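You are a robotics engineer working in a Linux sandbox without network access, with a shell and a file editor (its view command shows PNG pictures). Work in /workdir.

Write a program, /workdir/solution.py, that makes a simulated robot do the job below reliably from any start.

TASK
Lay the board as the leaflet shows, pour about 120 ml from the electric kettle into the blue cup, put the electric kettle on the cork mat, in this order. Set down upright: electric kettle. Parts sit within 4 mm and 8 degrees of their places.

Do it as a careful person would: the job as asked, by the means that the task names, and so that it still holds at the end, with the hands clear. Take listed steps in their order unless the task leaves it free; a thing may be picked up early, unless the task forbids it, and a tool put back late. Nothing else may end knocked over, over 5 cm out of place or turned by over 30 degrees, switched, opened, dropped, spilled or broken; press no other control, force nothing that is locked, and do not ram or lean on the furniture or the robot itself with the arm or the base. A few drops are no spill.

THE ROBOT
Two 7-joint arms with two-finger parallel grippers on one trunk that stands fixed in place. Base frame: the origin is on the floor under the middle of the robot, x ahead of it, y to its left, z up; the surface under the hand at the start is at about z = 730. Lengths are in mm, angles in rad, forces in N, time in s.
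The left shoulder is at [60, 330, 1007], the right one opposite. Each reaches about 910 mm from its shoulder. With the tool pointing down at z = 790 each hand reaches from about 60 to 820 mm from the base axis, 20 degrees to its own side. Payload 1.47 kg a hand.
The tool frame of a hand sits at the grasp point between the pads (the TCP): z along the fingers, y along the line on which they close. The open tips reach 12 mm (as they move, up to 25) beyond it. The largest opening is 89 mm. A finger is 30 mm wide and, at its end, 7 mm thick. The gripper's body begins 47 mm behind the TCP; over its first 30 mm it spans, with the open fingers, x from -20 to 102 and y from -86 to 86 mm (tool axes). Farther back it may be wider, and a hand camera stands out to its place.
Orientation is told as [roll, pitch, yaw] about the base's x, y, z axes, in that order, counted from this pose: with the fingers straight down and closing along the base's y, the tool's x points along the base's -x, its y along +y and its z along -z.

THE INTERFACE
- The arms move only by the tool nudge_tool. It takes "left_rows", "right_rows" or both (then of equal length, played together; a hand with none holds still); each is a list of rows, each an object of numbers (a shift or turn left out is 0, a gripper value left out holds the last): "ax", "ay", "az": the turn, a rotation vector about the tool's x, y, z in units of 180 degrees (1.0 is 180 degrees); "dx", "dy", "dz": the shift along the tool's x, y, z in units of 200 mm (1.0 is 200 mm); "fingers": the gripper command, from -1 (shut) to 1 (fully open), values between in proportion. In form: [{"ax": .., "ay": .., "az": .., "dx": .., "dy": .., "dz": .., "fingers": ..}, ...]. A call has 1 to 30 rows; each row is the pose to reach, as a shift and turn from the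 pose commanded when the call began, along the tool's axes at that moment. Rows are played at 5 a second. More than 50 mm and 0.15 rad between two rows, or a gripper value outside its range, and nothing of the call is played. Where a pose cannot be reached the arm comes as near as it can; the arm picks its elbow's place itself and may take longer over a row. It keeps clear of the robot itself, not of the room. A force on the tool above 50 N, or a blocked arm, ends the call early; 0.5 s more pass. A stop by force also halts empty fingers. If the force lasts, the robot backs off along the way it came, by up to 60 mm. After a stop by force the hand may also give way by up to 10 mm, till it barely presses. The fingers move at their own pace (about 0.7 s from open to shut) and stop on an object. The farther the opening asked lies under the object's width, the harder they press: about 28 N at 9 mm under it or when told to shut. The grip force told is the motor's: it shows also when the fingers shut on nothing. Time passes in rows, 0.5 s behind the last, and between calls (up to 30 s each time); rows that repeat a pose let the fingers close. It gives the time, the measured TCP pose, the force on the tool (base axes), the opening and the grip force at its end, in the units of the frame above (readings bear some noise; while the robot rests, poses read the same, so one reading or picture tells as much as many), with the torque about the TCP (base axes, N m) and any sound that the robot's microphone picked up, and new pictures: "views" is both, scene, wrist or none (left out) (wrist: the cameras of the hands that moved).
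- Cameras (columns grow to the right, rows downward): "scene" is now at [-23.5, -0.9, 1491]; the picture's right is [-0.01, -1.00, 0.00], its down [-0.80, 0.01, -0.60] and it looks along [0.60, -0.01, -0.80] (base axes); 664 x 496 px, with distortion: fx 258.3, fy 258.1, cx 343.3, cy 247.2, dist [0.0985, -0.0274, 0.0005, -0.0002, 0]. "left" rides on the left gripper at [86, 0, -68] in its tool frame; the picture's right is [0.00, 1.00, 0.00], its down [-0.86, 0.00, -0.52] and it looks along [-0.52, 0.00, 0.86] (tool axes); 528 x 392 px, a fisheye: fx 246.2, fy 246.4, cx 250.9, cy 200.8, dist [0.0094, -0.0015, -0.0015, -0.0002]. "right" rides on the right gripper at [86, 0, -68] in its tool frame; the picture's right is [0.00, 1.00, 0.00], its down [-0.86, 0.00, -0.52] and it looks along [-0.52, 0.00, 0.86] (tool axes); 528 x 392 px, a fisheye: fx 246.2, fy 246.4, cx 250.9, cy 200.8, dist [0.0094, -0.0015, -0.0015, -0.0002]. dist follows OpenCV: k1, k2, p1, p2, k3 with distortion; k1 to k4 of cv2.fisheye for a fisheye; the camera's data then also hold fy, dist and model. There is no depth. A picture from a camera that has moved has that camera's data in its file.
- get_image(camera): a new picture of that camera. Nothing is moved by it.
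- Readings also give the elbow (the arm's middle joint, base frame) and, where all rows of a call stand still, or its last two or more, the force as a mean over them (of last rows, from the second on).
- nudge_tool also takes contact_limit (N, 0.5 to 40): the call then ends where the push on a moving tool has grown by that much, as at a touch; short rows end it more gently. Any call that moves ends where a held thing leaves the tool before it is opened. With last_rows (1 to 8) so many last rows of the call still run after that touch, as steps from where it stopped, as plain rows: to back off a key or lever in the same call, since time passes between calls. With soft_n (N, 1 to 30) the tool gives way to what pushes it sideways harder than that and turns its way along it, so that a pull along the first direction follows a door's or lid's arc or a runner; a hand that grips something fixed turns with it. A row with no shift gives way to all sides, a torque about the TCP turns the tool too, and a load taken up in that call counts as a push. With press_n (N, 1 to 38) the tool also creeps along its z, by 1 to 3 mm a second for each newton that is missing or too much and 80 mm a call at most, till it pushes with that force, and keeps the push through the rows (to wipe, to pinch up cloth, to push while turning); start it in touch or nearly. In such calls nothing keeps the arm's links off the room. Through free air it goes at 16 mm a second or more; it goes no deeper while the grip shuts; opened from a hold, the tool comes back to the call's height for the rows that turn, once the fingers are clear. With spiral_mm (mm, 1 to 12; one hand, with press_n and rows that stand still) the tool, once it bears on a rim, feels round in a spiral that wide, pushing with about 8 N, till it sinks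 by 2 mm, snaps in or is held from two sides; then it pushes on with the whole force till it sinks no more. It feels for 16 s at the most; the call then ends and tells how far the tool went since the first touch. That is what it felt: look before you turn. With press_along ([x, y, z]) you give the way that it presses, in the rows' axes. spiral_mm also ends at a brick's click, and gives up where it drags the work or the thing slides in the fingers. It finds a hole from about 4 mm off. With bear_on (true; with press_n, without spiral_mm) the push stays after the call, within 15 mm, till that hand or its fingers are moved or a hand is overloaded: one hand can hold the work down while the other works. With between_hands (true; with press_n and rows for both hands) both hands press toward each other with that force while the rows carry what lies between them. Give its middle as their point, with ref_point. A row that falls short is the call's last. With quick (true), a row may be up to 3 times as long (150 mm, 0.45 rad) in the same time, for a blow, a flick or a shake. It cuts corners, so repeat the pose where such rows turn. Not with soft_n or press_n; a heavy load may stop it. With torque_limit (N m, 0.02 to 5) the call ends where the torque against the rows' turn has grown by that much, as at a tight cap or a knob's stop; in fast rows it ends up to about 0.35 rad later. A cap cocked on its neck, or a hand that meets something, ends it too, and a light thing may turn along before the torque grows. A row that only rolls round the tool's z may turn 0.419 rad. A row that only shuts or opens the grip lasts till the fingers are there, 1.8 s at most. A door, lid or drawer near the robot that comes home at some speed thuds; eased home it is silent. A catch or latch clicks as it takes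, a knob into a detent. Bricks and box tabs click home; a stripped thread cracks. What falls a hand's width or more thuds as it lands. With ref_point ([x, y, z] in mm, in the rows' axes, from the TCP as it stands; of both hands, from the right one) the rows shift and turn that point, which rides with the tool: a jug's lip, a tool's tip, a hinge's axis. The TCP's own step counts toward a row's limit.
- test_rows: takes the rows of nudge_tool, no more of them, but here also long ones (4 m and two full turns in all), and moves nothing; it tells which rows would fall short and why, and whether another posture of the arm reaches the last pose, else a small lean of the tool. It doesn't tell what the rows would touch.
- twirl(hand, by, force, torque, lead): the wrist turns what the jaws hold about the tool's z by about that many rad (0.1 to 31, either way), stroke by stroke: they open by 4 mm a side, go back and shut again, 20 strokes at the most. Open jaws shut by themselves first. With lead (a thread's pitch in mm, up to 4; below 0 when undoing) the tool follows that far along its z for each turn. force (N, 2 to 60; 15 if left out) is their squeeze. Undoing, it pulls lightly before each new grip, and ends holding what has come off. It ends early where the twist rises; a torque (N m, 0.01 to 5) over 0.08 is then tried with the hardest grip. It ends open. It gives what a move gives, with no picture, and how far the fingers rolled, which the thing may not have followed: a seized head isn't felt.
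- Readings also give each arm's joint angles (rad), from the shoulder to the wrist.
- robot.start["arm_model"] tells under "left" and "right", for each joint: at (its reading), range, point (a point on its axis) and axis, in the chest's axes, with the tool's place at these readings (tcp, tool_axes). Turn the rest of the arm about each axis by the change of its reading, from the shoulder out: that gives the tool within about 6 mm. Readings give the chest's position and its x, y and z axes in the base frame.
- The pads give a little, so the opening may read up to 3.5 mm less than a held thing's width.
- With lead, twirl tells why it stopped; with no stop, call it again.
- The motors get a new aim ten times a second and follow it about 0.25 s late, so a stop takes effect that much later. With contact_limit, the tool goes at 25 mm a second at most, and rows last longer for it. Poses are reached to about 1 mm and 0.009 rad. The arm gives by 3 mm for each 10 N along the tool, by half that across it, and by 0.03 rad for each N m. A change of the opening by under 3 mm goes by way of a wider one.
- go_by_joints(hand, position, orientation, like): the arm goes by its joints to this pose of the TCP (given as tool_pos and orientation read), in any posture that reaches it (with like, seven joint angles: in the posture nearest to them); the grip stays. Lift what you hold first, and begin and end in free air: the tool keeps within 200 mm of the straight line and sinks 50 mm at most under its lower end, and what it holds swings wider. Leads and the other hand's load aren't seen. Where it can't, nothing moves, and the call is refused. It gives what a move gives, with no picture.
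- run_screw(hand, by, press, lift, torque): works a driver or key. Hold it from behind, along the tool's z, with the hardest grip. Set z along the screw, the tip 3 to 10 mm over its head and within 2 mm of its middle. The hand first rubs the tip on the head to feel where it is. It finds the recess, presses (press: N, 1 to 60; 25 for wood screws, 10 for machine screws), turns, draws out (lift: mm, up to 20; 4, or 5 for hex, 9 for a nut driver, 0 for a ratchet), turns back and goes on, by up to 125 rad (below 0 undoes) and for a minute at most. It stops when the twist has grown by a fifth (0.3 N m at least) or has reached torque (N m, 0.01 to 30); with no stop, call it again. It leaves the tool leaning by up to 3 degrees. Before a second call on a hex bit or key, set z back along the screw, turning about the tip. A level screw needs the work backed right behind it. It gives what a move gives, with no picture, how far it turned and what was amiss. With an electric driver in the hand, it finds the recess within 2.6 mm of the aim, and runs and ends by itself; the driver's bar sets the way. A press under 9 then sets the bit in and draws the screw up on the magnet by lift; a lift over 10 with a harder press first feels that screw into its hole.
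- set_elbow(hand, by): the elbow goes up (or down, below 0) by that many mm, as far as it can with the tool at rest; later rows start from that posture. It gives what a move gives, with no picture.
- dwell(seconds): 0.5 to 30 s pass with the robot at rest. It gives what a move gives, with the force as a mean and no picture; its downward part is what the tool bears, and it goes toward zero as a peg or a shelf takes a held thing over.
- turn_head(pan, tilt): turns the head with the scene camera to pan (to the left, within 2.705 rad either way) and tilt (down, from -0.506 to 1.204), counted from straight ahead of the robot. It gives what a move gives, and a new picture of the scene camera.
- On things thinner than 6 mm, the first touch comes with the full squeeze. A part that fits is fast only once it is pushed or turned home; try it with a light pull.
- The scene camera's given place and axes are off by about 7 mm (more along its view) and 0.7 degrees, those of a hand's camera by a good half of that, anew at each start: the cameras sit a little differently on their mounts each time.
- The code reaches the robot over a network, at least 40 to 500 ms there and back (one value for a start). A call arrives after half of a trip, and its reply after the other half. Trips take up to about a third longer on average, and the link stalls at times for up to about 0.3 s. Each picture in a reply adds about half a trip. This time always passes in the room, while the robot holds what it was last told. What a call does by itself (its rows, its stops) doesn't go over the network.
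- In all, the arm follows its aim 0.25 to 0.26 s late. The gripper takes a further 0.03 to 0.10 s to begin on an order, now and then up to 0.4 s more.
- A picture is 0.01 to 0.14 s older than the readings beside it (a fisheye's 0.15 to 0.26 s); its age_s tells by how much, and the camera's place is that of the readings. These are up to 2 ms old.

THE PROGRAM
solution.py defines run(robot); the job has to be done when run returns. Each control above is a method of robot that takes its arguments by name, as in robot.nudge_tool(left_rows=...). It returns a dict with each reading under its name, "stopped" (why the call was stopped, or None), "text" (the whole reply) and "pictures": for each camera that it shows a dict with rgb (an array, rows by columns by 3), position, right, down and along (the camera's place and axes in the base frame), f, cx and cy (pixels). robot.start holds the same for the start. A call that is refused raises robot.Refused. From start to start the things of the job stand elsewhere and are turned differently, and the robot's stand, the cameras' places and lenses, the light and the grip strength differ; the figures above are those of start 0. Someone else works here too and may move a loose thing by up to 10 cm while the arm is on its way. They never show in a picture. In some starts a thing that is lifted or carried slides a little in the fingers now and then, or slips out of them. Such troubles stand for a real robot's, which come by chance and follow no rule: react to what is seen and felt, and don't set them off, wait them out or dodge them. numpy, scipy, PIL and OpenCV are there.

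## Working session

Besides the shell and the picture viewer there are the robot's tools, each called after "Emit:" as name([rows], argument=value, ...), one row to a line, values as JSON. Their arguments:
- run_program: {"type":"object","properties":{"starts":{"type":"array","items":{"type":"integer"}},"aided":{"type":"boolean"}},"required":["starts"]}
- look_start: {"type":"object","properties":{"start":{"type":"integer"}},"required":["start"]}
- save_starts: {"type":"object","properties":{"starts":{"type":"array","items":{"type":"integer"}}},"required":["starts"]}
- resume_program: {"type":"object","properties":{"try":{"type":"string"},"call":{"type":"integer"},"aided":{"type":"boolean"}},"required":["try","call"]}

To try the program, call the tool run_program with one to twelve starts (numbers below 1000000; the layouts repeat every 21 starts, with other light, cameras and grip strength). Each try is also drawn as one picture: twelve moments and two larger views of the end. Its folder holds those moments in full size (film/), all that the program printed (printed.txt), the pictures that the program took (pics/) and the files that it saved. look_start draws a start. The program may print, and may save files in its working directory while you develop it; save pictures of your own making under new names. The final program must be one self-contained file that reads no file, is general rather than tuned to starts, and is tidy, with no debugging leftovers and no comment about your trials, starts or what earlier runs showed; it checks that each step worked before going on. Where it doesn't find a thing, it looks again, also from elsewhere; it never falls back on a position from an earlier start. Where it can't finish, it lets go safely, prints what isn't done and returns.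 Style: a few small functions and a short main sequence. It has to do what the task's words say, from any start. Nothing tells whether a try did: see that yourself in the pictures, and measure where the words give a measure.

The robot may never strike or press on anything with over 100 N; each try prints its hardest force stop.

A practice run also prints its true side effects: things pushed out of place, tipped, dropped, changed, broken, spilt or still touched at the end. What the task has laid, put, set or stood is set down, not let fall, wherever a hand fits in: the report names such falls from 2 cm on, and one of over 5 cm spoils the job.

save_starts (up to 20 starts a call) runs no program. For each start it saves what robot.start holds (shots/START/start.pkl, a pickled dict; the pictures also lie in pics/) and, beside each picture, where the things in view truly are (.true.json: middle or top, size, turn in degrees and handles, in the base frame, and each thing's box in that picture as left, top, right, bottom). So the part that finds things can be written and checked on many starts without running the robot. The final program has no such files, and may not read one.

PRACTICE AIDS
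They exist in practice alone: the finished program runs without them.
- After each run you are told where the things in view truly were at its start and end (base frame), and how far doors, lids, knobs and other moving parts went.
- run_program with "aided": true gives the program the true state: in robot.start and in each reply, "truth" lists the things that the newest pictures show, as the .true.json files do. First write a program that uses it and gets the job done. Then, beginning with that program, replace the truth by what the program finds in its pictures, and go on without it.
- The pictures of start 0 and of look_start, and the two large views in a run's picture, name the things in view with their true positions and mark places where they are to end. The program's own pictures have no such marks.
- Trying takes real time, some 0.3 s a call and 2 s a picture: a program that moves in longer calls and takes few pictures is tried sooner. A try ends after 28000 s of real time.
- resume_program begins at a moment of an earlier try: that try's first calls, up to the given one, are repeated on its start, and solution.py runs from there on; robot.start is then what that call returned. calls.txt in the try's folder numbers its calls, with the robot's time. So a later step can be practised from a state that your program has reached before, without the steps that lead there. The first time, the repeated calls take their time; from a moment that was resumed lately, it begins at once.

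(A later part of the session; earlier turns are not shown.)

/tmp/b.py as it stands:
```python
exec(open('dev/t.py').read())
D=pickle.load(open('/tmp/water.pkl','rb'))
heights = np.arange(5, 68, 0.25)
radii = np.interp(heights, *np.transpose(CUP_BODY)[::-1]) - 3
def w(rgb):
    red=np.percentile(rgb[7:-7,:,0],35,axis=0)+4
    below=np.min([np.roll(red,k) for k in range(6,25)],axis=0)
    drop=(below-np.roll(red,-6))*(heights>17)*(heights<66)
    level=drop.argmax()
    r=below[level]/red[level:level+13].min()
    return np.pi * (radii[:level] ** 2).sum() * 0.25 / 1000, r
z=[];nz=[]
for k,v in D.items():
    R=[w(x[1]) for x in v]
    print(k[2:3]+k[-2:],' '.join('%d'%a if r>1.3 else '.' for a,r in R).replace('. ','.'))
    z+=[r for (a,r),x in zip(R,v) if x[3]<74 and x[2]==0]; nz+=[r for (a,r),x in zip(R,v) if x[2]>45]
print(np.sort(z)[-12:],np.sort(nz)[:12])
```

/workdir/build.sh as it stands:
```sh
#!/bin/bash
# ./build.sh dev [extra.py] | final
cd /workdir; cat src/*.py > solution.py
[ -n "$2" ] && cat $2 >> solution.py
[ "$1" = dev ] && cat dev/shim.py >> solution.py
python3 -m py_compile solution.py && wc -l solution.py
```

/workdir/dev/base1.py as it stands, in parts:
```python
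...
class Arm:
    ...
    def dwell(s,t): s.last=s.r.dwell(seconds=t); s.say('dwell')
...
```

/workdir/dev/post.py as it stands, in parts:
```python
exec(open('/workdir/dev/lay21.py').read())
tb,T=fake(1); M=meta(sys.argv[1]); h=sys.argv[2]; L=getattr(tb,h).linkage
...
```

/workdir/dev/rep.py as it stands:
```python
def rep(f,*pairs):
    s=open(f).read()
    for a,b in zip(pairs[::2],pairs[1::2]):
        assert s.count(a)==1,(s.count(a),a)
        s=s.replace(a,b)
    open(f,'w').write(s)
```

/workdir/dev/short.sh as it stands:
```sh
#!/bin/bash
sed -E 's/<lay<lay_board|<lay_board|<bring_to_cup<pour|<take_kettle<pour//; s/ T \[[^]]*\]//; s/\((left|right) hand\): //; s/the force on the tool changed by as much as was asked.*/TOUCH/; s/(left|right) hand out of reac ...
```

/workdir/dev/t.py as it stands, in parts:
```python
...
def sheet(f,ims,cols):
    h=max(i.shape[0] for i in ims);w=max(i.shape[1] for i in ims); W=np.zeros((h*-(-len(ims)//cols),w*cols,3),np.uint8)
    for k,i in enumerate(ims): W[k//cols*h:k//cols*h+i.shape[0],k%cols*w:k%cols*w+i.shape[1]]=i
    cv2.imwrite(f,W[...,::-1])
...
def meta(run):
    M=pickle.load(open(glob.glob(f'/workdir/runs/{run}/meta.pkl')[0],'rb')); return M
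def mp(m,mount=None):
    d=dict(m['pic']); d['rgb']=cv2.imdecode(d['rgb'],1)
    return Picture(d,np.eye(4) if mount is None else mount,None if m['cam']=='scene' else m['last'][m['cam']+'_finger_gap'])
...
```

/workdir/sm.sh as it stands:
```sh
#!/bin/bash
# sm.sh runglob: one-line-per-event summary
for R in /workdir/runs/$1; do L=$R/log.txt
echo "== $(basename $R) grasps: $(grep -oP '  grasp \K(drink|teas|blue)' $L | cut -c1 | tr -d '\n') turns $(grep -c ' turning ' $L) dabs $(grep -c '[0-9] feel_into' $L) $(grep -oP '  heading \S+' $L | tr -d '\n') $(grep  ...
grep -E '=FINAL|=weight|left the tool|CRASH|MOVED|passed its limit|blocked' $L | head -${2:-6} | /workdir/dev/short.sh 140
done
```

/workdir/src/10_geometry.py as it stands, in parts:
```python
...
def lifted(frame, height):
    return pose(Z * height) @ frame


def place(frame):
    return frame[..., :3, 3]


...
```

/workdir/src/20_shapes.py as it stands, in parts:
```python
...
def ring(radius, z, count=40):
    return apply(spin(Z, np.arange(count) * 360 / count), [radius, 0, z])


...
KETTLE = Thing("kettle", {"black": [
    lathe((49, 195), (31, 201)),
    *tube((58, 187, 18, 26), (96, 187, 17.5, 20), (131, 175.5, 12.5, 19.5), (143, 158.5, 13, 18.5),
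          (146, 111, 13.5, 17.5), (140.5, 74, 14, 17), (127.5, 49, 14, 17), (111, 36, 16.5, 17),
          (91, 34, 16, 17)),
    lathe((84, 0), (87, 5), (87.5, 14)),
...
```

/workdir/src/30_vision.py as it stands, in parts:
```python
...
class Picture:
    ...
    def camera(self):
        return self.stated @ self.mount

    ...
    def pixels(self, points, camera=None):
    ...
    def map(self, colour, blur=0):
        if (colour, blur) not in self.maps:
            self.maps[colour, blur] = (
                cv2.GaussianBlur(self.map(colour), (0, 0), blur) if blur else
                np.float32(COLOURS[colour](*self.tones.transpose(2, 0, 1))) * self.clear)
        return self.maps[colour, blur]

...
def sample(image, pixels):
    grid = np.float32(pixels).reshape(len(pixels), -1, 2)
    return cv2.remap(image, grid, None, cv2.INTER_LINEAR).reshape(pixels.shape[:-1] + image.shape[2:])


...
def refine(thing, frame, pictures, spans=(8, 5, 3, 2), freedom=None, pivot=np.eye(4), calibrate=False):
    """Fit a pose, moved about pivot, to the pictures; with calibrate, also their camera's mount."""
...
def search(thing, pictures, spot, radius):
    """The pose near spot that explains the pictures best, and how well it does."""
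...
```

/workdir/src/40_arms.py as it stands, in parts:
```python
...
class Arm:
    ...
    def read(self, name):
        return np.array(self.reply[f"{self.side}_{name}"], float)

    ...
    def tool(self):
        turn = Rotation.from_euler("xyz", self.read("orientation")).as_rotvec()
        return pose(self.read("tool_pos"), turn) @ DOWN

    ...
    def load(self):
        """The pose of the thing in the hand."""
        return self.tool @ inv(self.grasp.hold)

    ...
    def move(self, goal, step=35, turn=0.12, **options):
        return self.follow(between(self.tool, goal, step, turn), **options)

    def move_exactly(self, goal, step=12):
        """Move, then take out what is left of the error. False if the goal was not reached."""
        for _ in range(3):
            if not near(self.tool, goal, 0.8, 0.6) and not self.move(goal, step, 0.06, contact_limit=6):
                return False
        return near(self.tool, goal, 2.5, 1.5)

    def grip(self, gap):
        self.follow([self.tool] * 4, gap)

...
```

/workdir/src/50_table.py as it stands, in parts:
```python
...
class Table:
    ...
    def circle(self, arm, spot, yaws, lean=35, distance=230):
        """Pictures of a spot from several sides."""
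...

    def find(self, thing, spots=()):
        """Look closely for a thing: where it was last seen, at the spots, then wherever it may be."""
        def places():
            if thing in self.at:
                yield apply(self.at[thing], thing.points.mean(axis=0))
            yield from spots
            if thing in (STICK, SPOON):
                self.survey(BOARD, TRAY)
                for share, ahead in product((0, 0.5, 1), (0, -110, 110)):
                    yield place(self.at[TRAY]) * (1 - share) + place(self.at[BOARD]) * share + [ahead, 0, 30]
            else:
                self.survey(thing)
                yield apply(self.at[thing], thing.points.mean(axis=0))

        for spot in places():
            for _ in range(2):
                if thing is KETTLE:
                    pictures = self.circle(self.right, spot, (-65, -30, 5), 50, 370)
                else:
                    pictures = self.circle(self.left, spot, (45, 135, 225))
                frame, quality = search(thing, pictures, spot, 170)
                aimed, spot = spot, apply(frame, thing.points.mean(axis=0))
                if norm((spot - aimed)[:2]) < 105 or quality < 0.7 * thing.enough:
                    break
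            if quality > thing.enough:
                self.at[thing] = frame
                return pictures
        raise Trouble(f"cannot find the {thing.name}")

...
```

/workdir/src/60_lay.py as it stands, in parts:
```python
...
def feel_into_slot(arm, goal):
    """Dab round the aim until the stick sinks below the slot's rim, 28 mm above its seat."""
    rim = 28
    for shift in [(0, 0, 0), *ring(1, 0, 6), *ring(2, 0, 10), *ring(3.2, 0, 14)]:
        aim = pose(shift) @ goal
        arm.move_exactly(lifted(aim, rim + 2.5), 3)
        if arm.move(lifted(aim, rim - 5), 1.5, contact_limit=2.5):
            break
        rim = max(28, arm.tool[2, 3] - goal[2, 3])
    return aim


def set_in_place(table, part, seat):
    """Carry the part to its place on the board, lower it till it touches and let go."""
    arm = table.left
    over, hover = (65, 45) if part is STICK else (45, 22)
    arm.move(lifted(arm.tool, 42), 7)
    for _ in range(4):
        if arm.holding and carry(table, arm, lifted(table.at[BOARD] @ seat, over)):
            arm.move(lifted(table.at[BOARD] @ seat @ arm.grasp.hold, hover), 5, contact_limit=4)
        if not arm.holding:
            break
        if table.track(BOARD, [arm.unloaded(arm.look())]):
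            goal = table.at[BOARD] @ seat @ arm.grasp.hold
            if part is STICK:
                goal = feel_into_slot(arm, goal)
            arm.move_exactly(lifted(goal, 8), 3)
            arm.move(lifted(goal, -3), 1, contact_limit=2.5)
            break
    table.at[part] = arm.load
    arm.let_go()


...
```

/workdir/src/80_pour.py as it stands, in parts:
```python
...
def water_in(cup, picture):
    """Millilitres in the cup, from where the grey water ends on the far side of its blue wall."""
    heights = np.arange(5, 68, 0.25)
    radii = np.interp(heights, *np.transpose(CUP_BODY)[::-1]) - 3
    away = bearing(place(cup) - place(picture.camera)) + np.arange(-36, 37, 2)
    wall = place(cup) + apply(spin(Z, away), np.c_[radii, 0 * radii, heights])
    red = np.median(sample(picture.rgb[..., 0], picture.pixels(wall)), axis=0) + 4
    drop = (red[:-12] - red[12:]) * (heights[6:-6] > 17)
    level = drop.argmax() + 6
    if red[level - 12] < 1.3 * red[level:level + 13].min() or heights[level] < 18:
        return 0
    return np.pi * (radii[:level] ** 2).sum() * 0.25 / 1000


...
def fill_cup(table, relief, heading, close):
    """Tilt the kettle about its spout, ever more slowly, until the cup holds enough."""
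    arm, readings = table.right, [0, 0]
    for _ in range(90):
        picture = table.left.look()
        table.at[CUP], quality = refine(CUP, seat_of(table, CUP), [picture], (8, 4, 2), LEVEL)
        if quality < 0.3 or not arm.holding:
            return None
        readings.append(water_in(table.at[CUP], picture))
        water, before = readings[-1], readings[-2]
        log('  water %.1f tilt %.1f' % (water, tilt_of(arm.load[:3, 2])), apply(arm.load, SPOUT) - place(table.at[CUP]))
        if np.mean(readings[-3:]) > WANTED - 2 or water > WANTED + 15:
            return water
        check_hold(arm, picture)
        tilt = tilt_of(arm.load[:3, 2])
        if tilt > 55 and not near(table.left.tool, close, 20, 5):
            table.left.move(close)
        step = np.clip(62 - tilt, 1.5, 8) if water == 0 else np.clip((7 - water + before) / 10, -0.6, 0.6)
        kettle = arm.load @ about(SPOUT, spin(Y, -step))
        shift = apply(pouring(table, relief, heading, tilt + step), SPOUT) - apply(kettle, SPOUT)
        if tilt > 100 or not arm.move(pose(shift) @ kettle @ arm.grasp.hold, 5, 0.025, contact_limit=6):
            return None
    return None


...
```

```bash
cd /workdir && cat > /tmp/e.py <<'E'
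exec(open('dev/rep.py').read())
rep('src/80_pour.py','''    red = np.median(sample(picture.rgb[..., 0], picture.pixels(wall)), axis=0) + 4
    drop = (red[:-12] - red[12:]) * (heights[6:-6] > 17)
    level = drop.argmax() + 6
    if red[level - 12] < 1.3 * red[level:level + 13].min() or heights[level] < 18:
        return 0
''','''    red = np.percentile(sample(picture.rgb[..., 0], picture.pixels(wall)), 35, axis=0) + 4
    without_glints = np.min([np.roll(red, shift) for shift in range(6, 25)], axis=0)
    level = np.argmax((without_glints - np.roll(red, -6)) * (heights > 17) * (heights < 66))
    if without_glints[level] < 1.3 * red[level:level + 13].min():
        return 0
''','''        step = np.clip(62 - tilt, 1.5, 8) if water == 0 else np.clip((7 - water + before) / 10, -0.6, 0.6)
''','''        if any(readings):
            step = np.clip((7 - water + before) / 10, -0.6, 0.6) * (water > 0)
        else:
            step = np.clip(62 - tilt, 1.5, 8)
''')
rep('src/50_table.py','''    def find(self, thing, spots=()):
''','''    def look_closely(self, thing, spot):
        """Pictures of a spot and the thing's best fit to them. The kettle also calibrates the right camera."""
        if thing is not KETTLE:
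            pictures = self.circle(self.left, spot, (45, 135, 225))
            return pictures, search(thing, pictures, spot, 170)
        self.right.mount[:] = np.eye(4)
        pictures = self.circle(self.right, spot, (-65, -30, 5), 50, 370)
        return pictures, refine(thing, search(thing, pictures, spot, 170)[0], pictures, calibrate=True)

    def find(self, thing, spots=()):
''','''                if thing is KETTLE:
                    pictures = self.circle(self.right, spot, (-65, -30, 5), 50, 370)
                else:
                    pictures = self.circle(self.left, spot, (45, 135, 225))
                frame, quality = search(thing, pictures, spot, 170)
''','''                pictures, (frame, quality) = self.look_closely(thing, spot)
''')
rep('src/60_lay.py','*ring(3.2, 0, 14)]','*ring(3.2, 0, 14), *ring(4.5, 0, 20)]')
E
python3 /tmp/e.py
sed -i 's/if x\[3\]<74 and x\[2\]==0/if x[3]<74 and x[2]==0 and a>0/' /tmp/b.py; python3 /tmp/b.py | tail -1
cat > solution.py <<'E'
def run(robot):
    for _ in range(24):
        r = robot.dwell(seconds=10)
        heard = [l for l in r["text"].split("\n") if "heard" in l]
        if heard: print(r["clock"], heard)
E
```

```text
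[1.13 1.13 1.14 1.14 1.16 1.16 1.16 1.16 1.16 1.21 1.22 1.24] [1.42 1.45 1.45 1.46 1.46 1.48 1.49 1.49 1.5  1.5  1.5  1.5 ]
```

Emit:
run_program(starts=[14,35,56], aided=true)

```text
start 14: the program ran to its end; ended at 255 s after 24 calls; force stops 0; side effects: none; picture: runs/022_start14/film.png
truly, at the start (base frame, mm): serving board middle [435.0, -82.0, 750.0], turned 69.0 degrees; drink stick middle [405.0, 222.0, 790.0], turned -90.0 degrees; long teaspoon middle [455.0, 137.0, 757.0], turned 0.0 degrees; blue cup middle [534.0, 287.0, 774.0], turned -59.0 degrees; electric kettle middle [796.0, -433.0, 831.0], turned -39.0 degrees; cork mat middle [470.0, -364.0, 734.0], turned -164.0 degrees; crockery board middle [455.0, 222.0, 748.0], turned -90.0 degrees
truly, at the end (base frame, mm): serving board middle [435.0, -82.0, 750.0], turned 69.0 degrees; drink stick middle [405.0, 222.0, 790.0], turned -90.0 degrees; long teaspoon middle [455.0, 137.0, 757.0], turned 0.0 degrees; blue cup middle [534.0, 287.0, 774.0], turned -59.0 degrees; electric kettle middle [796.0, -433.0, 831.0], turned -39.0 degrees; cork mat middle [470.0, -364.0, 734.0], turned -164.0 degrees; crockery board middle [455.0, 222.0, 748.0], turned -90.0 degrees

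start 35: the program ran to its end; ended at 260 s after 24 calls; force stops 0; side effects: none; picture: runs/022_start35/film.png
truly, at the start (base frame, mm): serving board middle [435.0, -82.0, 750.0], turned 69.0 degrees; drink stick middle [405.0, 222.0, 790.0], turned -90.0 degrees; long teaspoon middle [455.0, 137.0, 757.0], turned 0.0 degrees; blue cup middle [534.0, 287.0, 774.0], turned -59.0 degrees; electric kettle middle [796.0, -433.0, 831.0], turned -39.0 degrees; cork mat middle [470.0, -364.0, 734.0], turned -164.0 degrees; crockery board middle [455.0, 222.0, 748.0], turned -90.0 degrees
truly, at the end (base frame, mm): serving board middle [435.0, -82.0, 750.0], turned 69.0 degrees; drink stick middle [405.0, 222.0, 790.0], turned -90.0 degrees; long teaspoon middle [455.0, 137.0, 757.0], turned 0.0 degrees; blue cup middle [534.0, 287.0, 774.0], turned -59.0 degrees; electric kettle middle [796.0, -433.0, 831.0], turned -39.0 degrees; cork mat middle [470.0, -364.0, 734.0], turned -164.0 degrees; crockery board middle [455.0, 222.0, 748.0], turned -90.0 degrees

start 56: the program ran to its end; ended at 254 s after 24 calls; force stops 0; side effects: none; picture: runs/022_start56/film.png
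truly, at the start (base frame, mm): serving board middle [435.0, -82.0, 750.0], turned 69.0 degrees; drink stick middle [405.0, 222.0, 790.0], turned -90.0 degrees; long teaspoon middle [455.0, 137.0, 757.0], turned 0.0 degrees; blue cup middle [534.0, 287.0, 774.0], turned -59.0 degrees; electric kettle middle [796.0, -433.0, 831.0], turned -39.0 degrees; cork mat middle [470.0, -364.0, 734.0], turned -164.0 degrees; crockery board middle [455.0, 222.0, 748.0], turned -90.0 degrees
truly, at the end (base frame, mm): serving board middle [435.0, -82.0, 750.0], turned 69.0 degrees; drink stick middle [405.0, 222.0, 790.0], turned -90.0 degrees; long teaspoon middle [455.0, 137.0, 757.0], turned 0.0 degrees; blue cup middle [534.0, 287.0, 774.0], turned -59.0 degrees; electric kettle middle [796.0, -433.0, 831.0], turned -39.0 degrees; cork mat middle [470.0, -364.0, 734.0], turned -164.0 degrees; crockery board middle [455.0, 222.0, 748.0], turned -90.0 degrees
```

```bash
cd /workdir && ./build.sh dev; grep -l "heard: rip" runs/*/log.txt; grep -h -B1 "heard: rip" runs/018_start14/log.txt | dev/short.sh 170; python3 - <<'E'
import pickle
for run in ('018_start14','021_start35'):
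    M=pickle.load(open(f'/workdir/runs/{run}/meta.pkl','rb'))
    print(run,list(M[-1]['truth']))
    last={}
    for m in M:
        for k,t in m['truth'].items():
            if 'sach' in k or 'leaflet' in k:
                s=(t['centre'],t.get('size'),t.get('yaw'),t.get('tilt'))
                if last.get(k)!=s: print(m['call'],round(m['last']['clock']),k,s)
                last[k]=s
E
```

```text
1369 solution.py
runs/018_start14/log.txt
runs/021_start35/log.txt
66/111 . nu l [363.5 -91.7 832.9] F [-0.1 0.1 0.3] g 6.7 28.1 feel_into_slot<set_in_place
67/113 ! nu l [365.5 -92.7 817.4] F [-0.5 0.3 -0.7] g 6.7 28.0 move_exactly<set_in_place ['heard: rip']
018_start14 ['serving board', 'drink stick', 'long teaspoon', 'blue cup', 'electric kettle', 'cork mat', 'silver sachet', 'cup', 'saucer', 'crockery board', 'serving leaflet', 'wooden cutlery holder', 'kettle lid', 'kettle switch', 'matt spoon', 'matt fork', 'car leaflet']
7 18 silver sachet ([620.0, 18.0, 734.0], None, None, None)
17 38 serving leaflet ([781.0, 208.0, 864.0], [420.0, 193.0, 265.0], -95.0, 0)
75 129 silver sachet ([623.0, 31.0, 736.0], None, None, None)
75 129 serving leaflet ([781.0, 208.0, 865.0], [420.0, 193.0, 265.0], -95.0, 1)
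242 460 car leaflet ([659.0, -902.0, 729.0], None, None, None)
021_start35 ['serving board', 'drink stick', 'long teaspoon', 'blue cup', 'electric kettle', 'cork mat', 'cup', 'silver sachet', 'saucer', 'crockery board', 'serving leaflet', 'wooden cutlery holder', 'kettle lid', 'kettle switch', 'matt spoon', 'matt fork', 'car leaflet']
6 19 silver sachet ([621.0, 19.0, 734.0], None, None, None)
6 19 serving leaflet ([781.0, 208.0, 864.0], [420.0, 193.0, 265.0], -95.0, 0)
61 122 silver sachet ([625.0, 27.0, 736.0], None, None, None)
61 122 serving leaflet ([783.0, 206.0, 864.0], [420.0, 193.0, 265.0], -95.0, 0)
171 361 car leaflet ([659.0, -902.0, 729.0], None, None, None)
```

View /workdir/runs/021_start35/film.png

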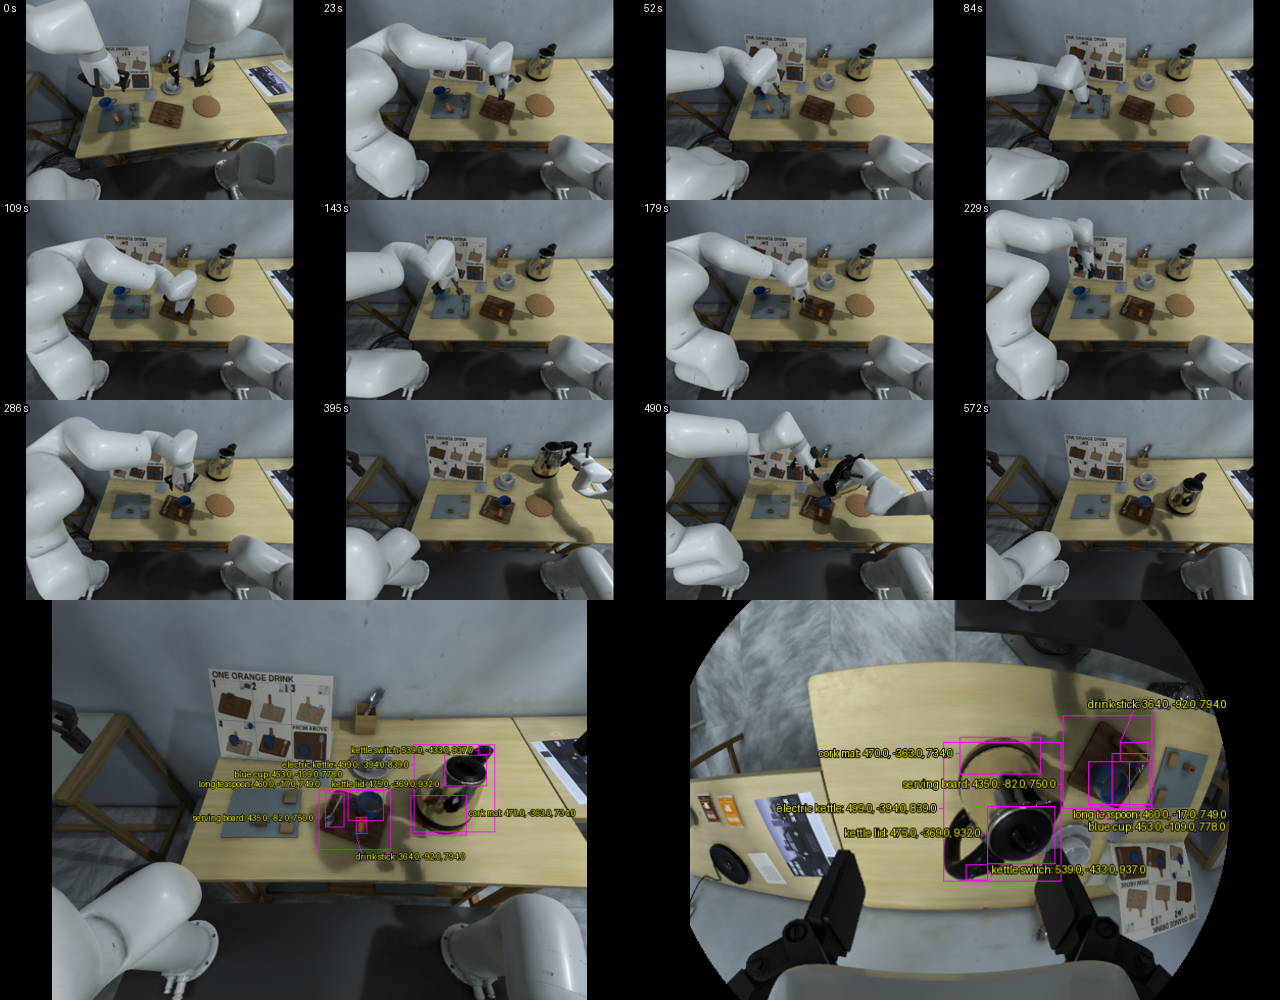

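```bash
cd /workdir && cat > /tmp/a.py <<'E'
exec(open('dev/lay21.py').read())
for r in sorted(glob.glob('runs/02[01]_*')):
    M=meta(os.path.basename(r)); S=[]
    for m in M:
        t=m['truth'].get('silver sachet')
        if t and (not S or S[-1][1]!=t['centre']): S.append((m['call'],t['centre']))
    l=M[-1]['truth'].get('serving leaflet',{}); s=M[-1]['truth'].get('saucer',{})
    print(r[5:],S,l.get('centre'),l.get('yaw'),s.get('centre'))
M=meta('021_start35'); ims=[]
for m in M[:30]:
    if m['cam']=='scene': continue
    p=mp(m); u=p.pixels(np.array([[621,19,734.]]))[0]; d=norm(place(p.camera)-[621,19,734])
    if 60<u[0]<460 and 40<u[1]<330 and d<340:
        im=cv2.getRectSubPix(np.uint8(255*(p.rgb/255)**.7),(140,110),tuple(map(float,u))); im=cv2.resize(im,None,fx=3,fy=3,interpolation=cv2.INTER_CUBIC)
        cv2.putText(im,str(m['call']),(5,25),0,.8,(255,0,0),2); ims.append(im)
sheet('/tmp/o.png',ims[:9],3)
E
python3 /tmp/a.py | sed 's/\.0//g' | cut -c1-170
```

```text
020_start23 [(6, [587, -2, 733])] [710, 191, 863] -79 [613, -150, 741]
020_start25 [] None None None
020_start27 [(6, [637, 98, 733])] [773, 266, 863] -75 [663, -50, 741]
020_start28 [(3, [587, 48, 733])] [775, 276, 863] -90 [613, -100, 741]
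020_start29 [(6, [637, 98, 733])] [812, 297, 863] -96 [663, -50, 741]
020_start30 [(3, [587, 48, 733])] [741, 254, 863] -83 [613, -100, 741]
020_start31 [(6, [637, -2, 733])] [766, 198, 863] -77 [663, -150, 741]
020_start36 [(6, [587, 48, 733])] [737, 211, 863] -83 [613, -100, 741]
020_start38 [(6, [637, 48, 733])] [772, 214, 863] -80 [663, -100, 741]
020_start39 [(6, [637, 98, 733])] [795, 319, 863] -89 [663, -50, 741]
020_start40 [(6, [587, 48, 733])] [738, 259, 863] -86 [613, -100, 741]
020_start41 [(6, [687, 148, 733])] [805, 323, 863] -76 [713, 0, 741]
021_start22 [(6, [637, 48, 733])] [796, 271, 863] -86 [663, -100, 741]
021_start25 [(7, [637, -52, 733])] [804, 115, 863] -91 [663, -200, 741]
021_start30 [(3, [587, 48, 733])] [741, 254, 863] -83 [613, -100, 741]
021_start32 [(6, [587, -2, 733])] [745, 202, 863] -84 [613, -150, 741]
021_start34 [(6, [587, 148, 733])] [776, 350, 863] -87 [613, 0, 741]
021_start35 [(6, [621, 19, 734]), (61, [625, 27, 736])] [783, 206, 864] -95 [663, -150, 741]
021_start43 [(6, [637, 48, 733])] [796, 271, 863] -86 [663, -100, 741]
021_start45 [(6, [687, 48, 733])] [836, 260, 863] -81 [713, -100, 741]
021_start46 [(9, [637, -52, 733])] [804, 115, 863] -91 [663, -200, 741]
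021_start47 [(3, [587, -2, 733])] [728, 168, 863] -73 [613, -150, 741]
021_start54 [(6, [637, 98, 733])] [766, 306, 863] -81 [663, -50, 741]
021_start58 [(6, [587, 148, 733])] [725, 326, 864] -87 [613, 0, 741]
```

View /tmp/o.png

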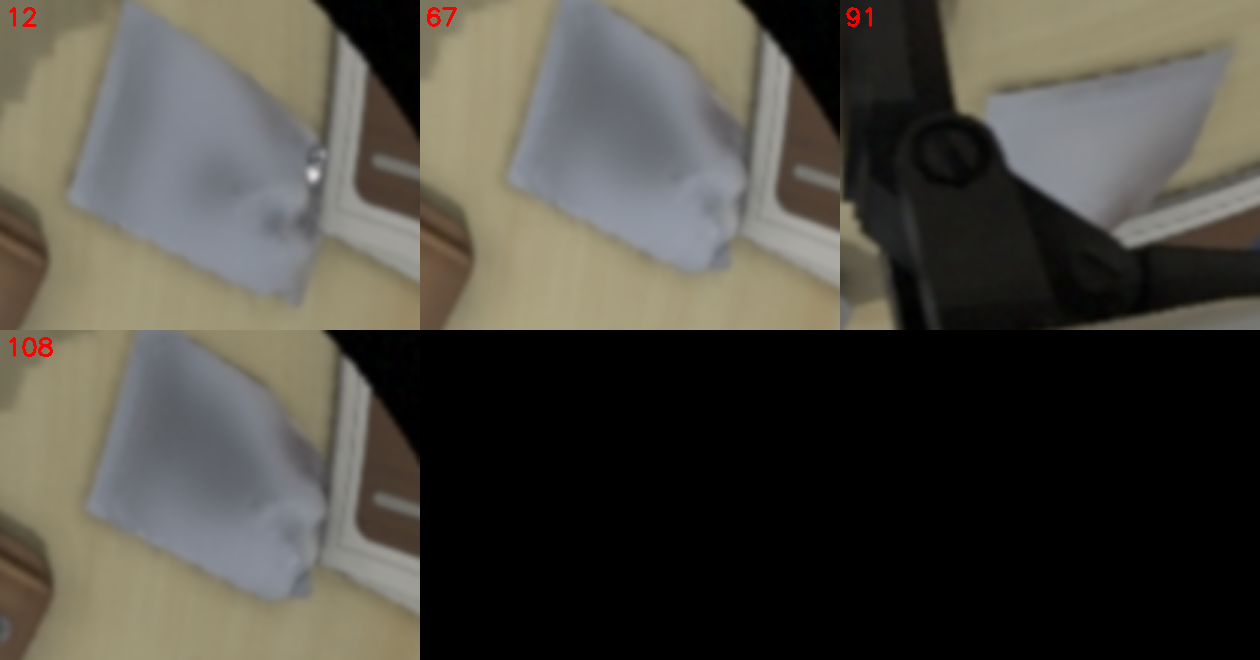

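```bash
cd /workdir && cat > /tmp/e.py <<'E'
exec(open('dev/rep.py').read())
rep('src/60_lay.py','''        if arm.move(lifted(aim, rim - 5), 1.5, contact_limit=2.5):
            break
        rim = max(28, arm.tool[2, 3] - goal[2, 3])
    return aim
''','''        if arm.sink_to(goal, rim - 5, 1.5, 2.5):
            return arm.sink_to(goal, 8, 2, 6)
        rim = max(28, arm.tool[2, 3] - goal[2, 3])
    return False
''','''                goal = feel_into_slot(arm, goal)
            arm.move_exactly(lifted(goal, 8), 3)
            arm.move(lifted(goal, -3), 1, contact_limit=2.5)
''','''                if not feel_into_slot(arm, goal):
                    continue
            else:
                arm.move_exactly(lifted(goal, 8), 3)
            arm.sink_to(goal, -3, 1, 2.5)
''')
rep('src/40_arms.py','''    def grip(self, gap):
''','''    def sink_to(self, goal, height, step, force):
        """Go straight down to a height above that of the goal. False if something is touched on the way."""
        return self.move(lifted(self.tool, goal[2, 3] + height - self.tool[2, 3]), step, contact_limit=force)

    def grip(self, gap):
''')
E
python3 /tmp/e.py && echo "_WEIGH=300" > /tmp/w.py && ./build.sh dev /tmp/w.py
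```

```text
1376 solution.py
```

Emit:
run_program(starts=[35,56,22,34,30,50,57,61,62], aided=true)

```text
start 35: the program ran to its end; ended at 991 s after 588 calls; force stops 0; side effects: none; picture: runs/023_start35/film.png
truly, at the start (base frame, mm): serving board middle [435.0, -82.0, 750.0], turned 69.0 degrees; drink stick middle [405.0, 222.0, 790.0], turned -90.0 degrees; long teaspoon middle [455.0, 137.0, 757.0], turned 0.0 degrees; blue cup middle [534.0, 287.0, 774.0], turned -59.0 degrees; electric kettle middle [796.0, -433.0, 831.0], turned -39.0 degrees; cork mat middle [470.0, -364.0, 734.0], turned -164.0 degrees; crockery board middle [455.0, 222.0, 748.0], turned -90.0 degrees
truly, at the end (base frame, mm): serving board middle [435.0, -82.0, 750.0], turned 69.0 degrees; drink stick middle [364.0, -92.0, 794.0], turned 69.0 degrees; long teaspoon middle [461.0, -17.0, 749.0], turned 158.0 degrees; blue cup middle [452.0, -108.0, 778.0], turned 69.0 degrees; electric kettle middle [498.0, -389.0, 839.0], turned -45.0 degrees; cork mat middle [470.0, -363.0, 734.0], turned -164.0 degrees; kettle lid middle [473.0, -364.0, 932.0], turned to -0.0 degrees (shut 0.0, open 82.0); kettle switch middle [538.0, -429.0, 937.0], turned to 0.0 degrees (shut 0.0, open 14.0)
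truly, parts that move: kettle lid turns from 0 (shut) to 82 (open) degrees: -0 at the start, -0 to -0 on the way, -0 at the end; kettle switch turns from 0 (shut) to 14 (open) degrees: -0 at the start, -0 to -0 on the way, 0 at the end

start 56: the program ran to its end; ended at 893 s after 650 calls; force stops 0; side effects: none; picture: runs/023_start56/film.png
truly, at the start (base frame, mm): serving board middle [435.0, -82.0, 750.0], turned 69.0 degrees; drink stick middle [405.0, 222.0, 790.0], turned -90.0 degrees; long teaspoon middle [455.0, 137.0, 757.0], turned 0.0 degrees; blue cup middle [534.0, 287.0, 774.0], turned -59.0 degrees; electric kettle middle [796.0, -433.0, 831.0], turned -39.0 degrees; cork mat middle [470.0, -364.0, 734.0], turned -164.0 degrees; crockery board middle [455.0, 222.0, 748.0], turned -90.0 degrees
truly, at the end (base frame, mm): serving board middle [435.0, -82.0, 750.0], turned 69.0 degrees; drink stick middle [364.0, -93.0, 794.0], turned 70.0 degrees; long teaspoon middle [460.0, -17.0, 749.0], turned 160.0 degrees; blue cup middle [448.0, -108.0, 778.0], turned 73.0 degrees; electric kettle middle [497.0, -388.0, 839.0], turned -45.0 degrees; cork mat middle [470.0, -364.0, 734.0], turned -164.0 degrees; kettle lid middle [472.0, -363.0, 932.0], turned to -0.0 degrees (shut 0.0, open 82.0); kettle switch middle [537.0, -428.0, 937.0], turned to 0.0 degrees (shut 0.0, open 14.0)
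truly, parts that move: kettle lid turns from 0 (shut) to 82 (open) degrees: -0 at the start, -0 to -0 on the way, -0 at the end; kettle switch turns from 0 (shut) to 14 (open) degrees: -0 at the start, -0 to -0 on the way, 0 at the end

start 22: the program ran to its end; ended at 953 s after 580 calls; force stops 0; side effects: none; picture: runs/023_start22/film.png
truly, at the start (base frame, mm): serving board middle [448.0, 48.0, 750.0], turned -88.0 degrees; drink stick middle [343.0, 316.0, 790.0], turned -90.0 degrees; long teaspoon middle [394.0, 231.0, 757.0], turned 0.0 degrees; blue cup middle [547.0, 304.0, 766.0], turned -91.0 degrees; electric kettle middle [672.0, -479.0, 831.0], turned -119.0 degrees; cork mat middle [379.0, -207.0, 734.0], turned 73.0 degrees; crockery board middle [393.0, 316.0, 748.0], turned -90.0 degrees
truly, at the end (base frame, mm): serving board middle [449.0, 49.0, 750.0], turned -87.0 degrees; drink stick middle [509.0, 86.0, 794.0], turned -88.0 degrees; long teaspoon middle [452.0, -22.0, 749.0], turned 2.0 degrees; blue cup middle [423.0, 67.0, 778.0], turned -88.0 degrees; electric kettle middle [404.0, -242.0, 839.0], turned -44.0 degrees; cork mat middle [379.0, -207.0, 734.0], turned 73.0 degrees; kettle switch middle [444.0, -281.0, 937.0], turned to 0.0 degrees (shut 0.0, open 14.0); kettle lid middle [379.0, -217.0, 932.0], turned to -0.0 degrees (shut 0.0, open 82.0)
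truly, parts that move: kettle switch turns from 0 (shut) to 14 (open) degrees: -0 at the start, -0 to -0 on the way, 0 at the end; kettle lid turns from 0 (shut) to 82 (open) degrees: -0 at the start, -0 to -0 on the way, -0 at the end

start 34: the program ran to its end; ended at 858 s after 591 calls; force stops 0; side effects: none; picture: runs/023_start34/film.png
truly, at the start (base frame, mm): serving board middle [367.0, 74.0, 750.0], turned 146.0 degrees; drink stick middle [330.0, 371.0, 790.0], turned -94.0 degrees; long teaspoon middle [374.0, 283.0, 757.0], turned -4.0 degrees; blue cup middle [484.0, 438.0, 774.0], turned -22.0 degrees; electric kettle middle [746.0, -236.0, 831.0], turned -96.0 degrees; cork mat middle [424.0, -289.0, 734.0], turned -11.0 degrees; cup middle [614.0, -17.0, 767.0], turned -86.0 degrees; saucer middle [613.0, 0.0, 741.0], turned -90.0 degrees; kettle lid middle [750.0, -201.0, 924.0], turned to -0.0 degrees (shut 0.0, open 82.0); crockery board middle [380.0, 368.0, 748.0], turned -94.0 degrees
truly, at the end (base frame, mm): serving board middle [367.0, 74.0, 750.0], turned 146.0 degrees; drink stick middle [362.0, 3.0, 794.0], turned 146.0 degrees; long teaspoon middle [311.0, 115.0, 749.0], turned -124.0 degrees; blue cup middle [398.0, 85.0, 778.0], turned 146.0 degrees; electric kettle middle [451.0, -316.0, 839.0], turned -41.0 degrees; cork mat middle [424.0, -288.0, 734.0], turned -11.0 degrees; kettle switch middle [494.0, -354.0, 937.0], turned to 0.0 degrees (shut 0.0, open 14.0); kettle lid middle [424.0, -293.0, 932.0], turned to -0.0 degrees (shut 0.0, open 82.0); crockery board middle [380.0, 368.0, 748.0], turned -94.0 degrees
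truly, parts that move: kettle lid turns from 0 (shut) to 82 (open) degrees: -0 at the start, -0 to -0 on the way, -0 at the end; kettle switch turns from 0 (shut) to 14 (open) degrees: 0 at the start, 0 to 0 on the way, 0 at the end

start 30: the program ran to its end; ended at 1205 s after 701 calls; force stops 0; side effects: none; picture: runs/023_start30/film.png
truly, at the start (base frame, mm): serving board middle [367.0, -1.0, 750.0], turned -156.0 degrees; drink stick middle [281.0, 301.0, 790.0], turned -92.0 degrees; long teaspoon middle [327.0, 214.0, 757.0], turned -2.0 degrees; blue cup middle [383.0, 408.0, 774.0], turned -157.0 degrees; electric kettle middle [658.0, -372.0, 831.0], turned 29.0 degrees; cork mat middle [370.0, -283.0, 734.0], turned -61.0 degrees; crockery board middle [331.0, 299.0, 748.0], turned -92.0 degrees; cup middle [614.0, -117.0, 767.0], turned -86.0 degrees; saucer middle [613.0, -100.0, 741.0], turned -90.0 degrees; silver sachet middle [587.0, 48.0, 733.0]; serving leaflet middle [741.0, 254.0, 863.0], turned -83.0 degrees; kettle lid middle [628.0, -389.0, 924.0], turned to -0.0 degrees (shut 0.0, open 82.0)
truly, at the end (base frame, mm): serving board middle [367.0, -1.0, 750.0], turned -156.0 degrees; drink stick middle [423.0, -43.0, 794.0], turned -156.0 degrees; long teaspoon middle [304.0, -29.0, 749.0], turned -66.0 degrees; blue cup middle [375.0, 31.0, 778.0], turned -156.0 degrees; electric kettle middle [395.0, -309.0, 839.0], turned -44.0 degrees; cork mat middle [370.0, -283.0, 734.0], turned -61.0 degrees; kettle switch middle [436.0, -348.0, 937.0], turned to 0.0 degrees (shut 0.0, open 14.0); kettle lid middle [370.0, -284.0, 932.0], turned to -0.0 degrees (shut 0.0, open 82.0)
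truly, parts that move: kettle lid turns from 0 (shut) to 82 (open) degrees: -0 at the start, -0 to -0 on the way, -0 at the end; kettle switch turns from 0 (shut) to 14 (open) degrees: -0 at the start, -0 to -0 on the way, 0 at the end

start 50: the program ran to its end; ended at 1293 s after 1160 calls; force stops 0; side effects: none; picture: runs/023_start50/film.png
truly, at the start (base frame, mm): serving board middle [407.0, 96.0, 750.0], turned -167.0 degrees; drink stick middle [351.0, 359.0, 790.0], turned -90.0 degrees; long teaspoon middle [401.0, 274.0, 757.0], turned 0.0 degrees; blue cup middle [551.0, 413.0, 766.0], turned 75.0 degrees; electric kettle middle [726.0, -322.0, 831.0], turned 71.0 degrees; cork mat middle [445.0, -201.0, 734.0], turned -59.0 degrees; crockery board middle [401.0, 359.0, 748.0], turned -90.0 degrees; cup middle [664.0, -67.0, 767.0], turned -86.0 degrees; kettle switch middle [744.0, -269.0, 929.0], turned to -0.0 degrees (shut 0.0, open 14.0)
truly, at the end (base frame, mm): serving board middle [407.0, 96.0, 750.0], turned -167.0 degrees; drink stick middle [455.0, 43.0, 794.0], turned -167.0 degrees; long teaspoon middle [340.0, 80.0, 749.0], turned -77.0 degrees; blue cup middle [422.0, 124.0, 778.0], turned -167.0 degrees; electric kettle middle [474.0, -227.0, 839.0], turned -46.0 degrees; cork mat middle [445.0, -201.0, 734.0], turned -59.0 degrees; kettle switch middle [514.0, -268.0, 937.0], turned to 0.0 degrees (shut 0.0, open 14.0); kettle lid middle [450.0, -202.0, 932.0], turned to -0.0 degrees (shut 0.0, open 82.0); crockery board middle [401.0, 359.0, 748.0], turned -90.0 degrees
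truly, parts that move: kettle switch turns from 0 (shut) to 14 (open) degrees: -0 at the start, -0 to -0 on the way, 0 at the end; kettle lid turns from 0 (shut) to 82 (open) degrees: -0 at the start, -0 to -0 on the way, -0 at the end

start 57: the program ran to its end; ended at 990 s after 618 calls; force stops 0; side effects: none; picture: runs/023_start57/film.png
truly, at the start (base frame, mm): serving board middle [350.0, 26.0, 750.0], turned -24.0 degrees; drink stick middle [268.0, 299.0, 790.0], turned -86.0 degrees; long teaspoon middle [325.0, 219.0, 757.0], turned 4.0 degrees; blue cup middle [459.0, 376.0, 764.0], turned -13.0 degrees; electric kettle middle [727.0, -433.0, 831.0], turned -88.0 degrees; cork mat middle [409.0, -296.0, 734.0], turned -18.0 degrees
truly, at the end (base frame, mm): serving board middle [350.0, 26.0, 750.0], turned -24.0 degrees; drink stick middle [343.0, 97.0, 794.0], turned -24.0 degrees; long teaspoon middle [416.0, -1.0, 749.0], turned 66.0 degrees; blue cup middle [322.0, 10.0, 778.0], turned -24.0 degrees; electric kettle middle [437.0, -319.0, 839.0], turned -46.0 degrees; cork mat middle [410.0, -296.0, 734.0], turned -18.0 degrees; kettle switch middle [476.0, -360.0, 937.0], turned to 0.0 degrees (shut 0.0, open 14.0); kettle lid middle [413.0, -294.0, 932.0], turned to -0.0 degrees (shut 0.0, open 82.0)
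truly, parts that move: kettle lid turns from 0 (shut) to 82 (open) degrees: -0 at the start, -0 to -0 on the way, -0 at the end; kettle switch turns from 0 (shut) to 14 (open) degrees: -0 at the start, -0 to -0 on the way, 0 at the end

start 61: the program ran to its end; ended at 1113 s after 677 calls; force stops 0; side effects: none; picture: runs/023_start61/film.png
truly, at the start (base frame, mm): serving board middle [365.0, -17.0, 750.0], turned -72.0 degrees; drink stick middle [281.0, 303.0, 790.0], turned -99.0 degrees; long teaspoon middle [317.0, 211.0, 757.0], turned -9.0 degrees; blue cup middle [508.0, 331.0, 758.0], turned 73.0 degrees; electric kettle middle [713.0, -418.0, 831.0], turned 108.0 degrees; cork mat middle [393.0, -299.0, 734.0], turned -175.0 degrees; cup middle [614.0, -117.0, 767.0], turned -86.0 degrees; kettle switch middle [695.0, -364.0, 929.0], turned to -0.0 degrees (shut 0.0, open 14.0); saucer middle [613.0, -100.0, 741.0], turned -90.0 degrees
truly, at the end (base frame, mm): serving board middle [365.0, -17.0, 750.0], turned -72.0 degrees; drink stick middle [413.0, 37.0, 794.0], turned -72.0 degrees; long teaspoon middle [388.0, -83.0, 749.0], turned 18.0 degrees; blue cup middle [334.0, -7.0, 778.0], turned -72.0 degrees; electric kettle middle [418.0, -332.0, 839.0], turned -45.0 degrees; cork mat middle [393.0, -299.0, 734.0], turned -175.0 degrees; kettle switch middle [458.0, -372.0, 937.0], turned to 0.0 degrees (shut 0.0, open 14.0); kettle lid middle [394.0, -307.0, 932.0], turned to -0.0 degrees (shut 0.0, open 82.0)
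truly, parts that move: kettle switch turns from 0 (shut) to 14 (open) degrees: -0 at the start, -0 to -0 on the way, 0 at the end; kettle lid turns from 0 (shut) to 82 (open) degrees: -0 at the start, -0 to -0 on the way, -0 at the end

start 62: the program ran to its end; ended at 1018 s after 627 calls; force stops 0; side effects: none; picture: runs/023_start62/film.png
truly, at the start (base frame, mm): serving board middle [475.0, 102.0, 750.0], turned 16.0 degrees; drink stick middle [469.0, 383.0, 790.0], turned -82.0 degrees; long teaspoon middle [531.0, 306.0, 757.0], turned 8.0 degrees; blue cup middle [519.0, 476.0, 774.0], turned 7.0 degrees; electric kettle middle [714.0, -260.0, 831.0], turned 70.0 degrees; cork mat middle [446.0, -206.0, 734.0], turned 18.0 degrees; crockery board middle [518.0, 390.0, 748.0], turned -82.0 degrees
truly, at the end (base frame, mm): serving board middle [475.0, 101.0, 750.0], turned 17.0 degrees; drink stick middle [424.0, 151.0, 794.0], turned 17.0 degrees; long teaspoon middle [542.0, 123.0, 749.0], turned 107.0 degrees; blue cup middle [463.0, 72.0, 778.0], turned 17.0 degrees; electric kettle middle [471.0, -234.0, 839.0], turned -44.0 degrees; cork mat middle [445.0, -206.0, 734.0], turned 18.0 degrees; kettle switch middle [512.0, -273.0, 937.0], turned to 0.0 degrees (shut 0.0, open 14.0); kettle lid middle [446.0, -210.0, 932.0], turned to -0.0 degrees (shut 0.0, open 82.0)
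truly, parts that move: kettle switch turns from 0 (shut) to 14 (open) degrees: -0 at the start, -0 to -0 on the way, 0 at the end; kettle lid turns from 0 (shut) to 82 (open) degrees: -0 at the start, -0 to -0 on the way, -0 at the end
```

```bash
cd /workdir && ./sm.sh '023_*' 8
```

```text
== 023_start22 grasps: dtb turns 0 dabs 0   heading -50 =water [131, 131, 132] 
477/367 =weight 1006.7 g +- 3.1
580/952 =FINAL [0.1 1.2 0.5 1. 0.] [0.7 1.1 0.3 1. 0.] [-0. 0.7 0. 1. 0.] kettle [-1.3 -9.6 7.5] 0
== 023_start30 grasps: dtttbb turns 1 dabs 0   heading -20 =water [125, 126, 121] 
81/167 ! nu l [323.2 121.9 818.2] F [-1.2 -2.1 0.5] g 0.0 22.3 carry<set_in_place row 7 the held thing left the tool; the commanded pose is 
193/386 ! nu l [393.9 294.2 849.] F [-0.4 0.2 -0.2] g 0.0 22.2 carry<set_in_place row 9 the held thing left the tool; the commanded pose is 
589/622 =weight 1005.9 g +- 2.8
701/1205 =FINAL [1.2 -0.4 0.5 0. 0.] [-0.9 -0.5 0.3 0. -5.] [0.1 -1. 0. 0. 0.] kettle [-1.3 -0.6 7.5] 0
== 023_start34 grasps: dtb turns 0 dabs 0   heading -60 =water [136, 133, 134] 
469/323 =weight 1014.5 g +- 3.1
591/858 =FINAL [-0.7 0. 0.5 0. 0.] [-2. -1.9 0.3 -0. 0.] [-0.4 -1.5 0. 0. 0.] kettle [-0.5 -4.1 7.5] 0
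== 023_start35 grasps: dtb turns 1 dabs 0   heading -50 =water [127, 126, 121] 
487/418 =weight 1014.7 g +- 3.0
588/990 =FINAL [0.6 -0.5 0.5 0. 0.] [-0.9 0.4 0.3 1. 0.] [-0.8 -1.6 0. 0. 0.] kettle [2.2 -0.2 7.5] 0
== 023_start50 grasps: dtb turns 1 dabs 0   heading -30  heading -30 =water [0, 0, 0]=water [133, 131, 132] 
493/366 =weight 1014.3 g +- 2.8
985/808 =weight 1010.7 g +- 3.0
1160/1293 =FINAL [0. 0.5 0.5 0. 0.] [-1.2 0.3 0.3 0. 0.] [-1.1 0.9 0. 0. 0.] kettle [3.6 0.3 7.5] 0
== 023_start56 grasps: dttb turns 1 dabs 0   heading -50 =water [127, 127, 128] 
534/422 =weight 1009.7 g +- 2.8
650/893 =FINAL [0.6 0.5 0.5 -1. 0.] [0.1 0.4 0.3 -1. -5.] [3.2 -1.6 0. -4. 0.] kettle [1.2 1.8 7.5] 0
== 023_start57 grasps: dttb turns 0 dabs 0   heading 10 =water [130, 131, 128] 
502/417 =weight 1009.9 g +- 2.9
618/990 =FINAL [0.2 -0.1 0.5 0. 0.] [-2.1 -1.5 0.3 0. -5.] [-0.4 1.3 0. 0. 0.] kettle [1.6 3.3 7.5] 0
== 023_start61 grasps: dttbb turns 1 dabs 0   heading -30 =water [127, 125, 121] 
82/155 ! nu l [320.8 207.4 819.6] F [-0.3 -0.9 0.1] g 0.0 21.8 carry<set_in_place row 2 the held thing left the tool; the commanded pose is 
562/543 =weight 1010.9 g +- 3.0
677/1113 =FINAL [0.1 -1.6 0.5 0. 0.] [-1.4 -0.6 0.3 0. -5.] [1. 1.3 0. 0. 0.] kettle [-0.8 -7.2 7.5] 0
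== 023_start62 grasps: dtbb turns 1 dabs 0   heading -40 =water [130, 125, 125] 
508/432 =weight 1000.6 g +- 2.9
627/1018 =FINAL [-0.6 -0.9 0.5 0. 0.] [-0.1 -1.5 0.3 0. 0.] [0.2 -0.8 0. 0. 0.] kettle [-0.3 -2.6 7.5] 0
```

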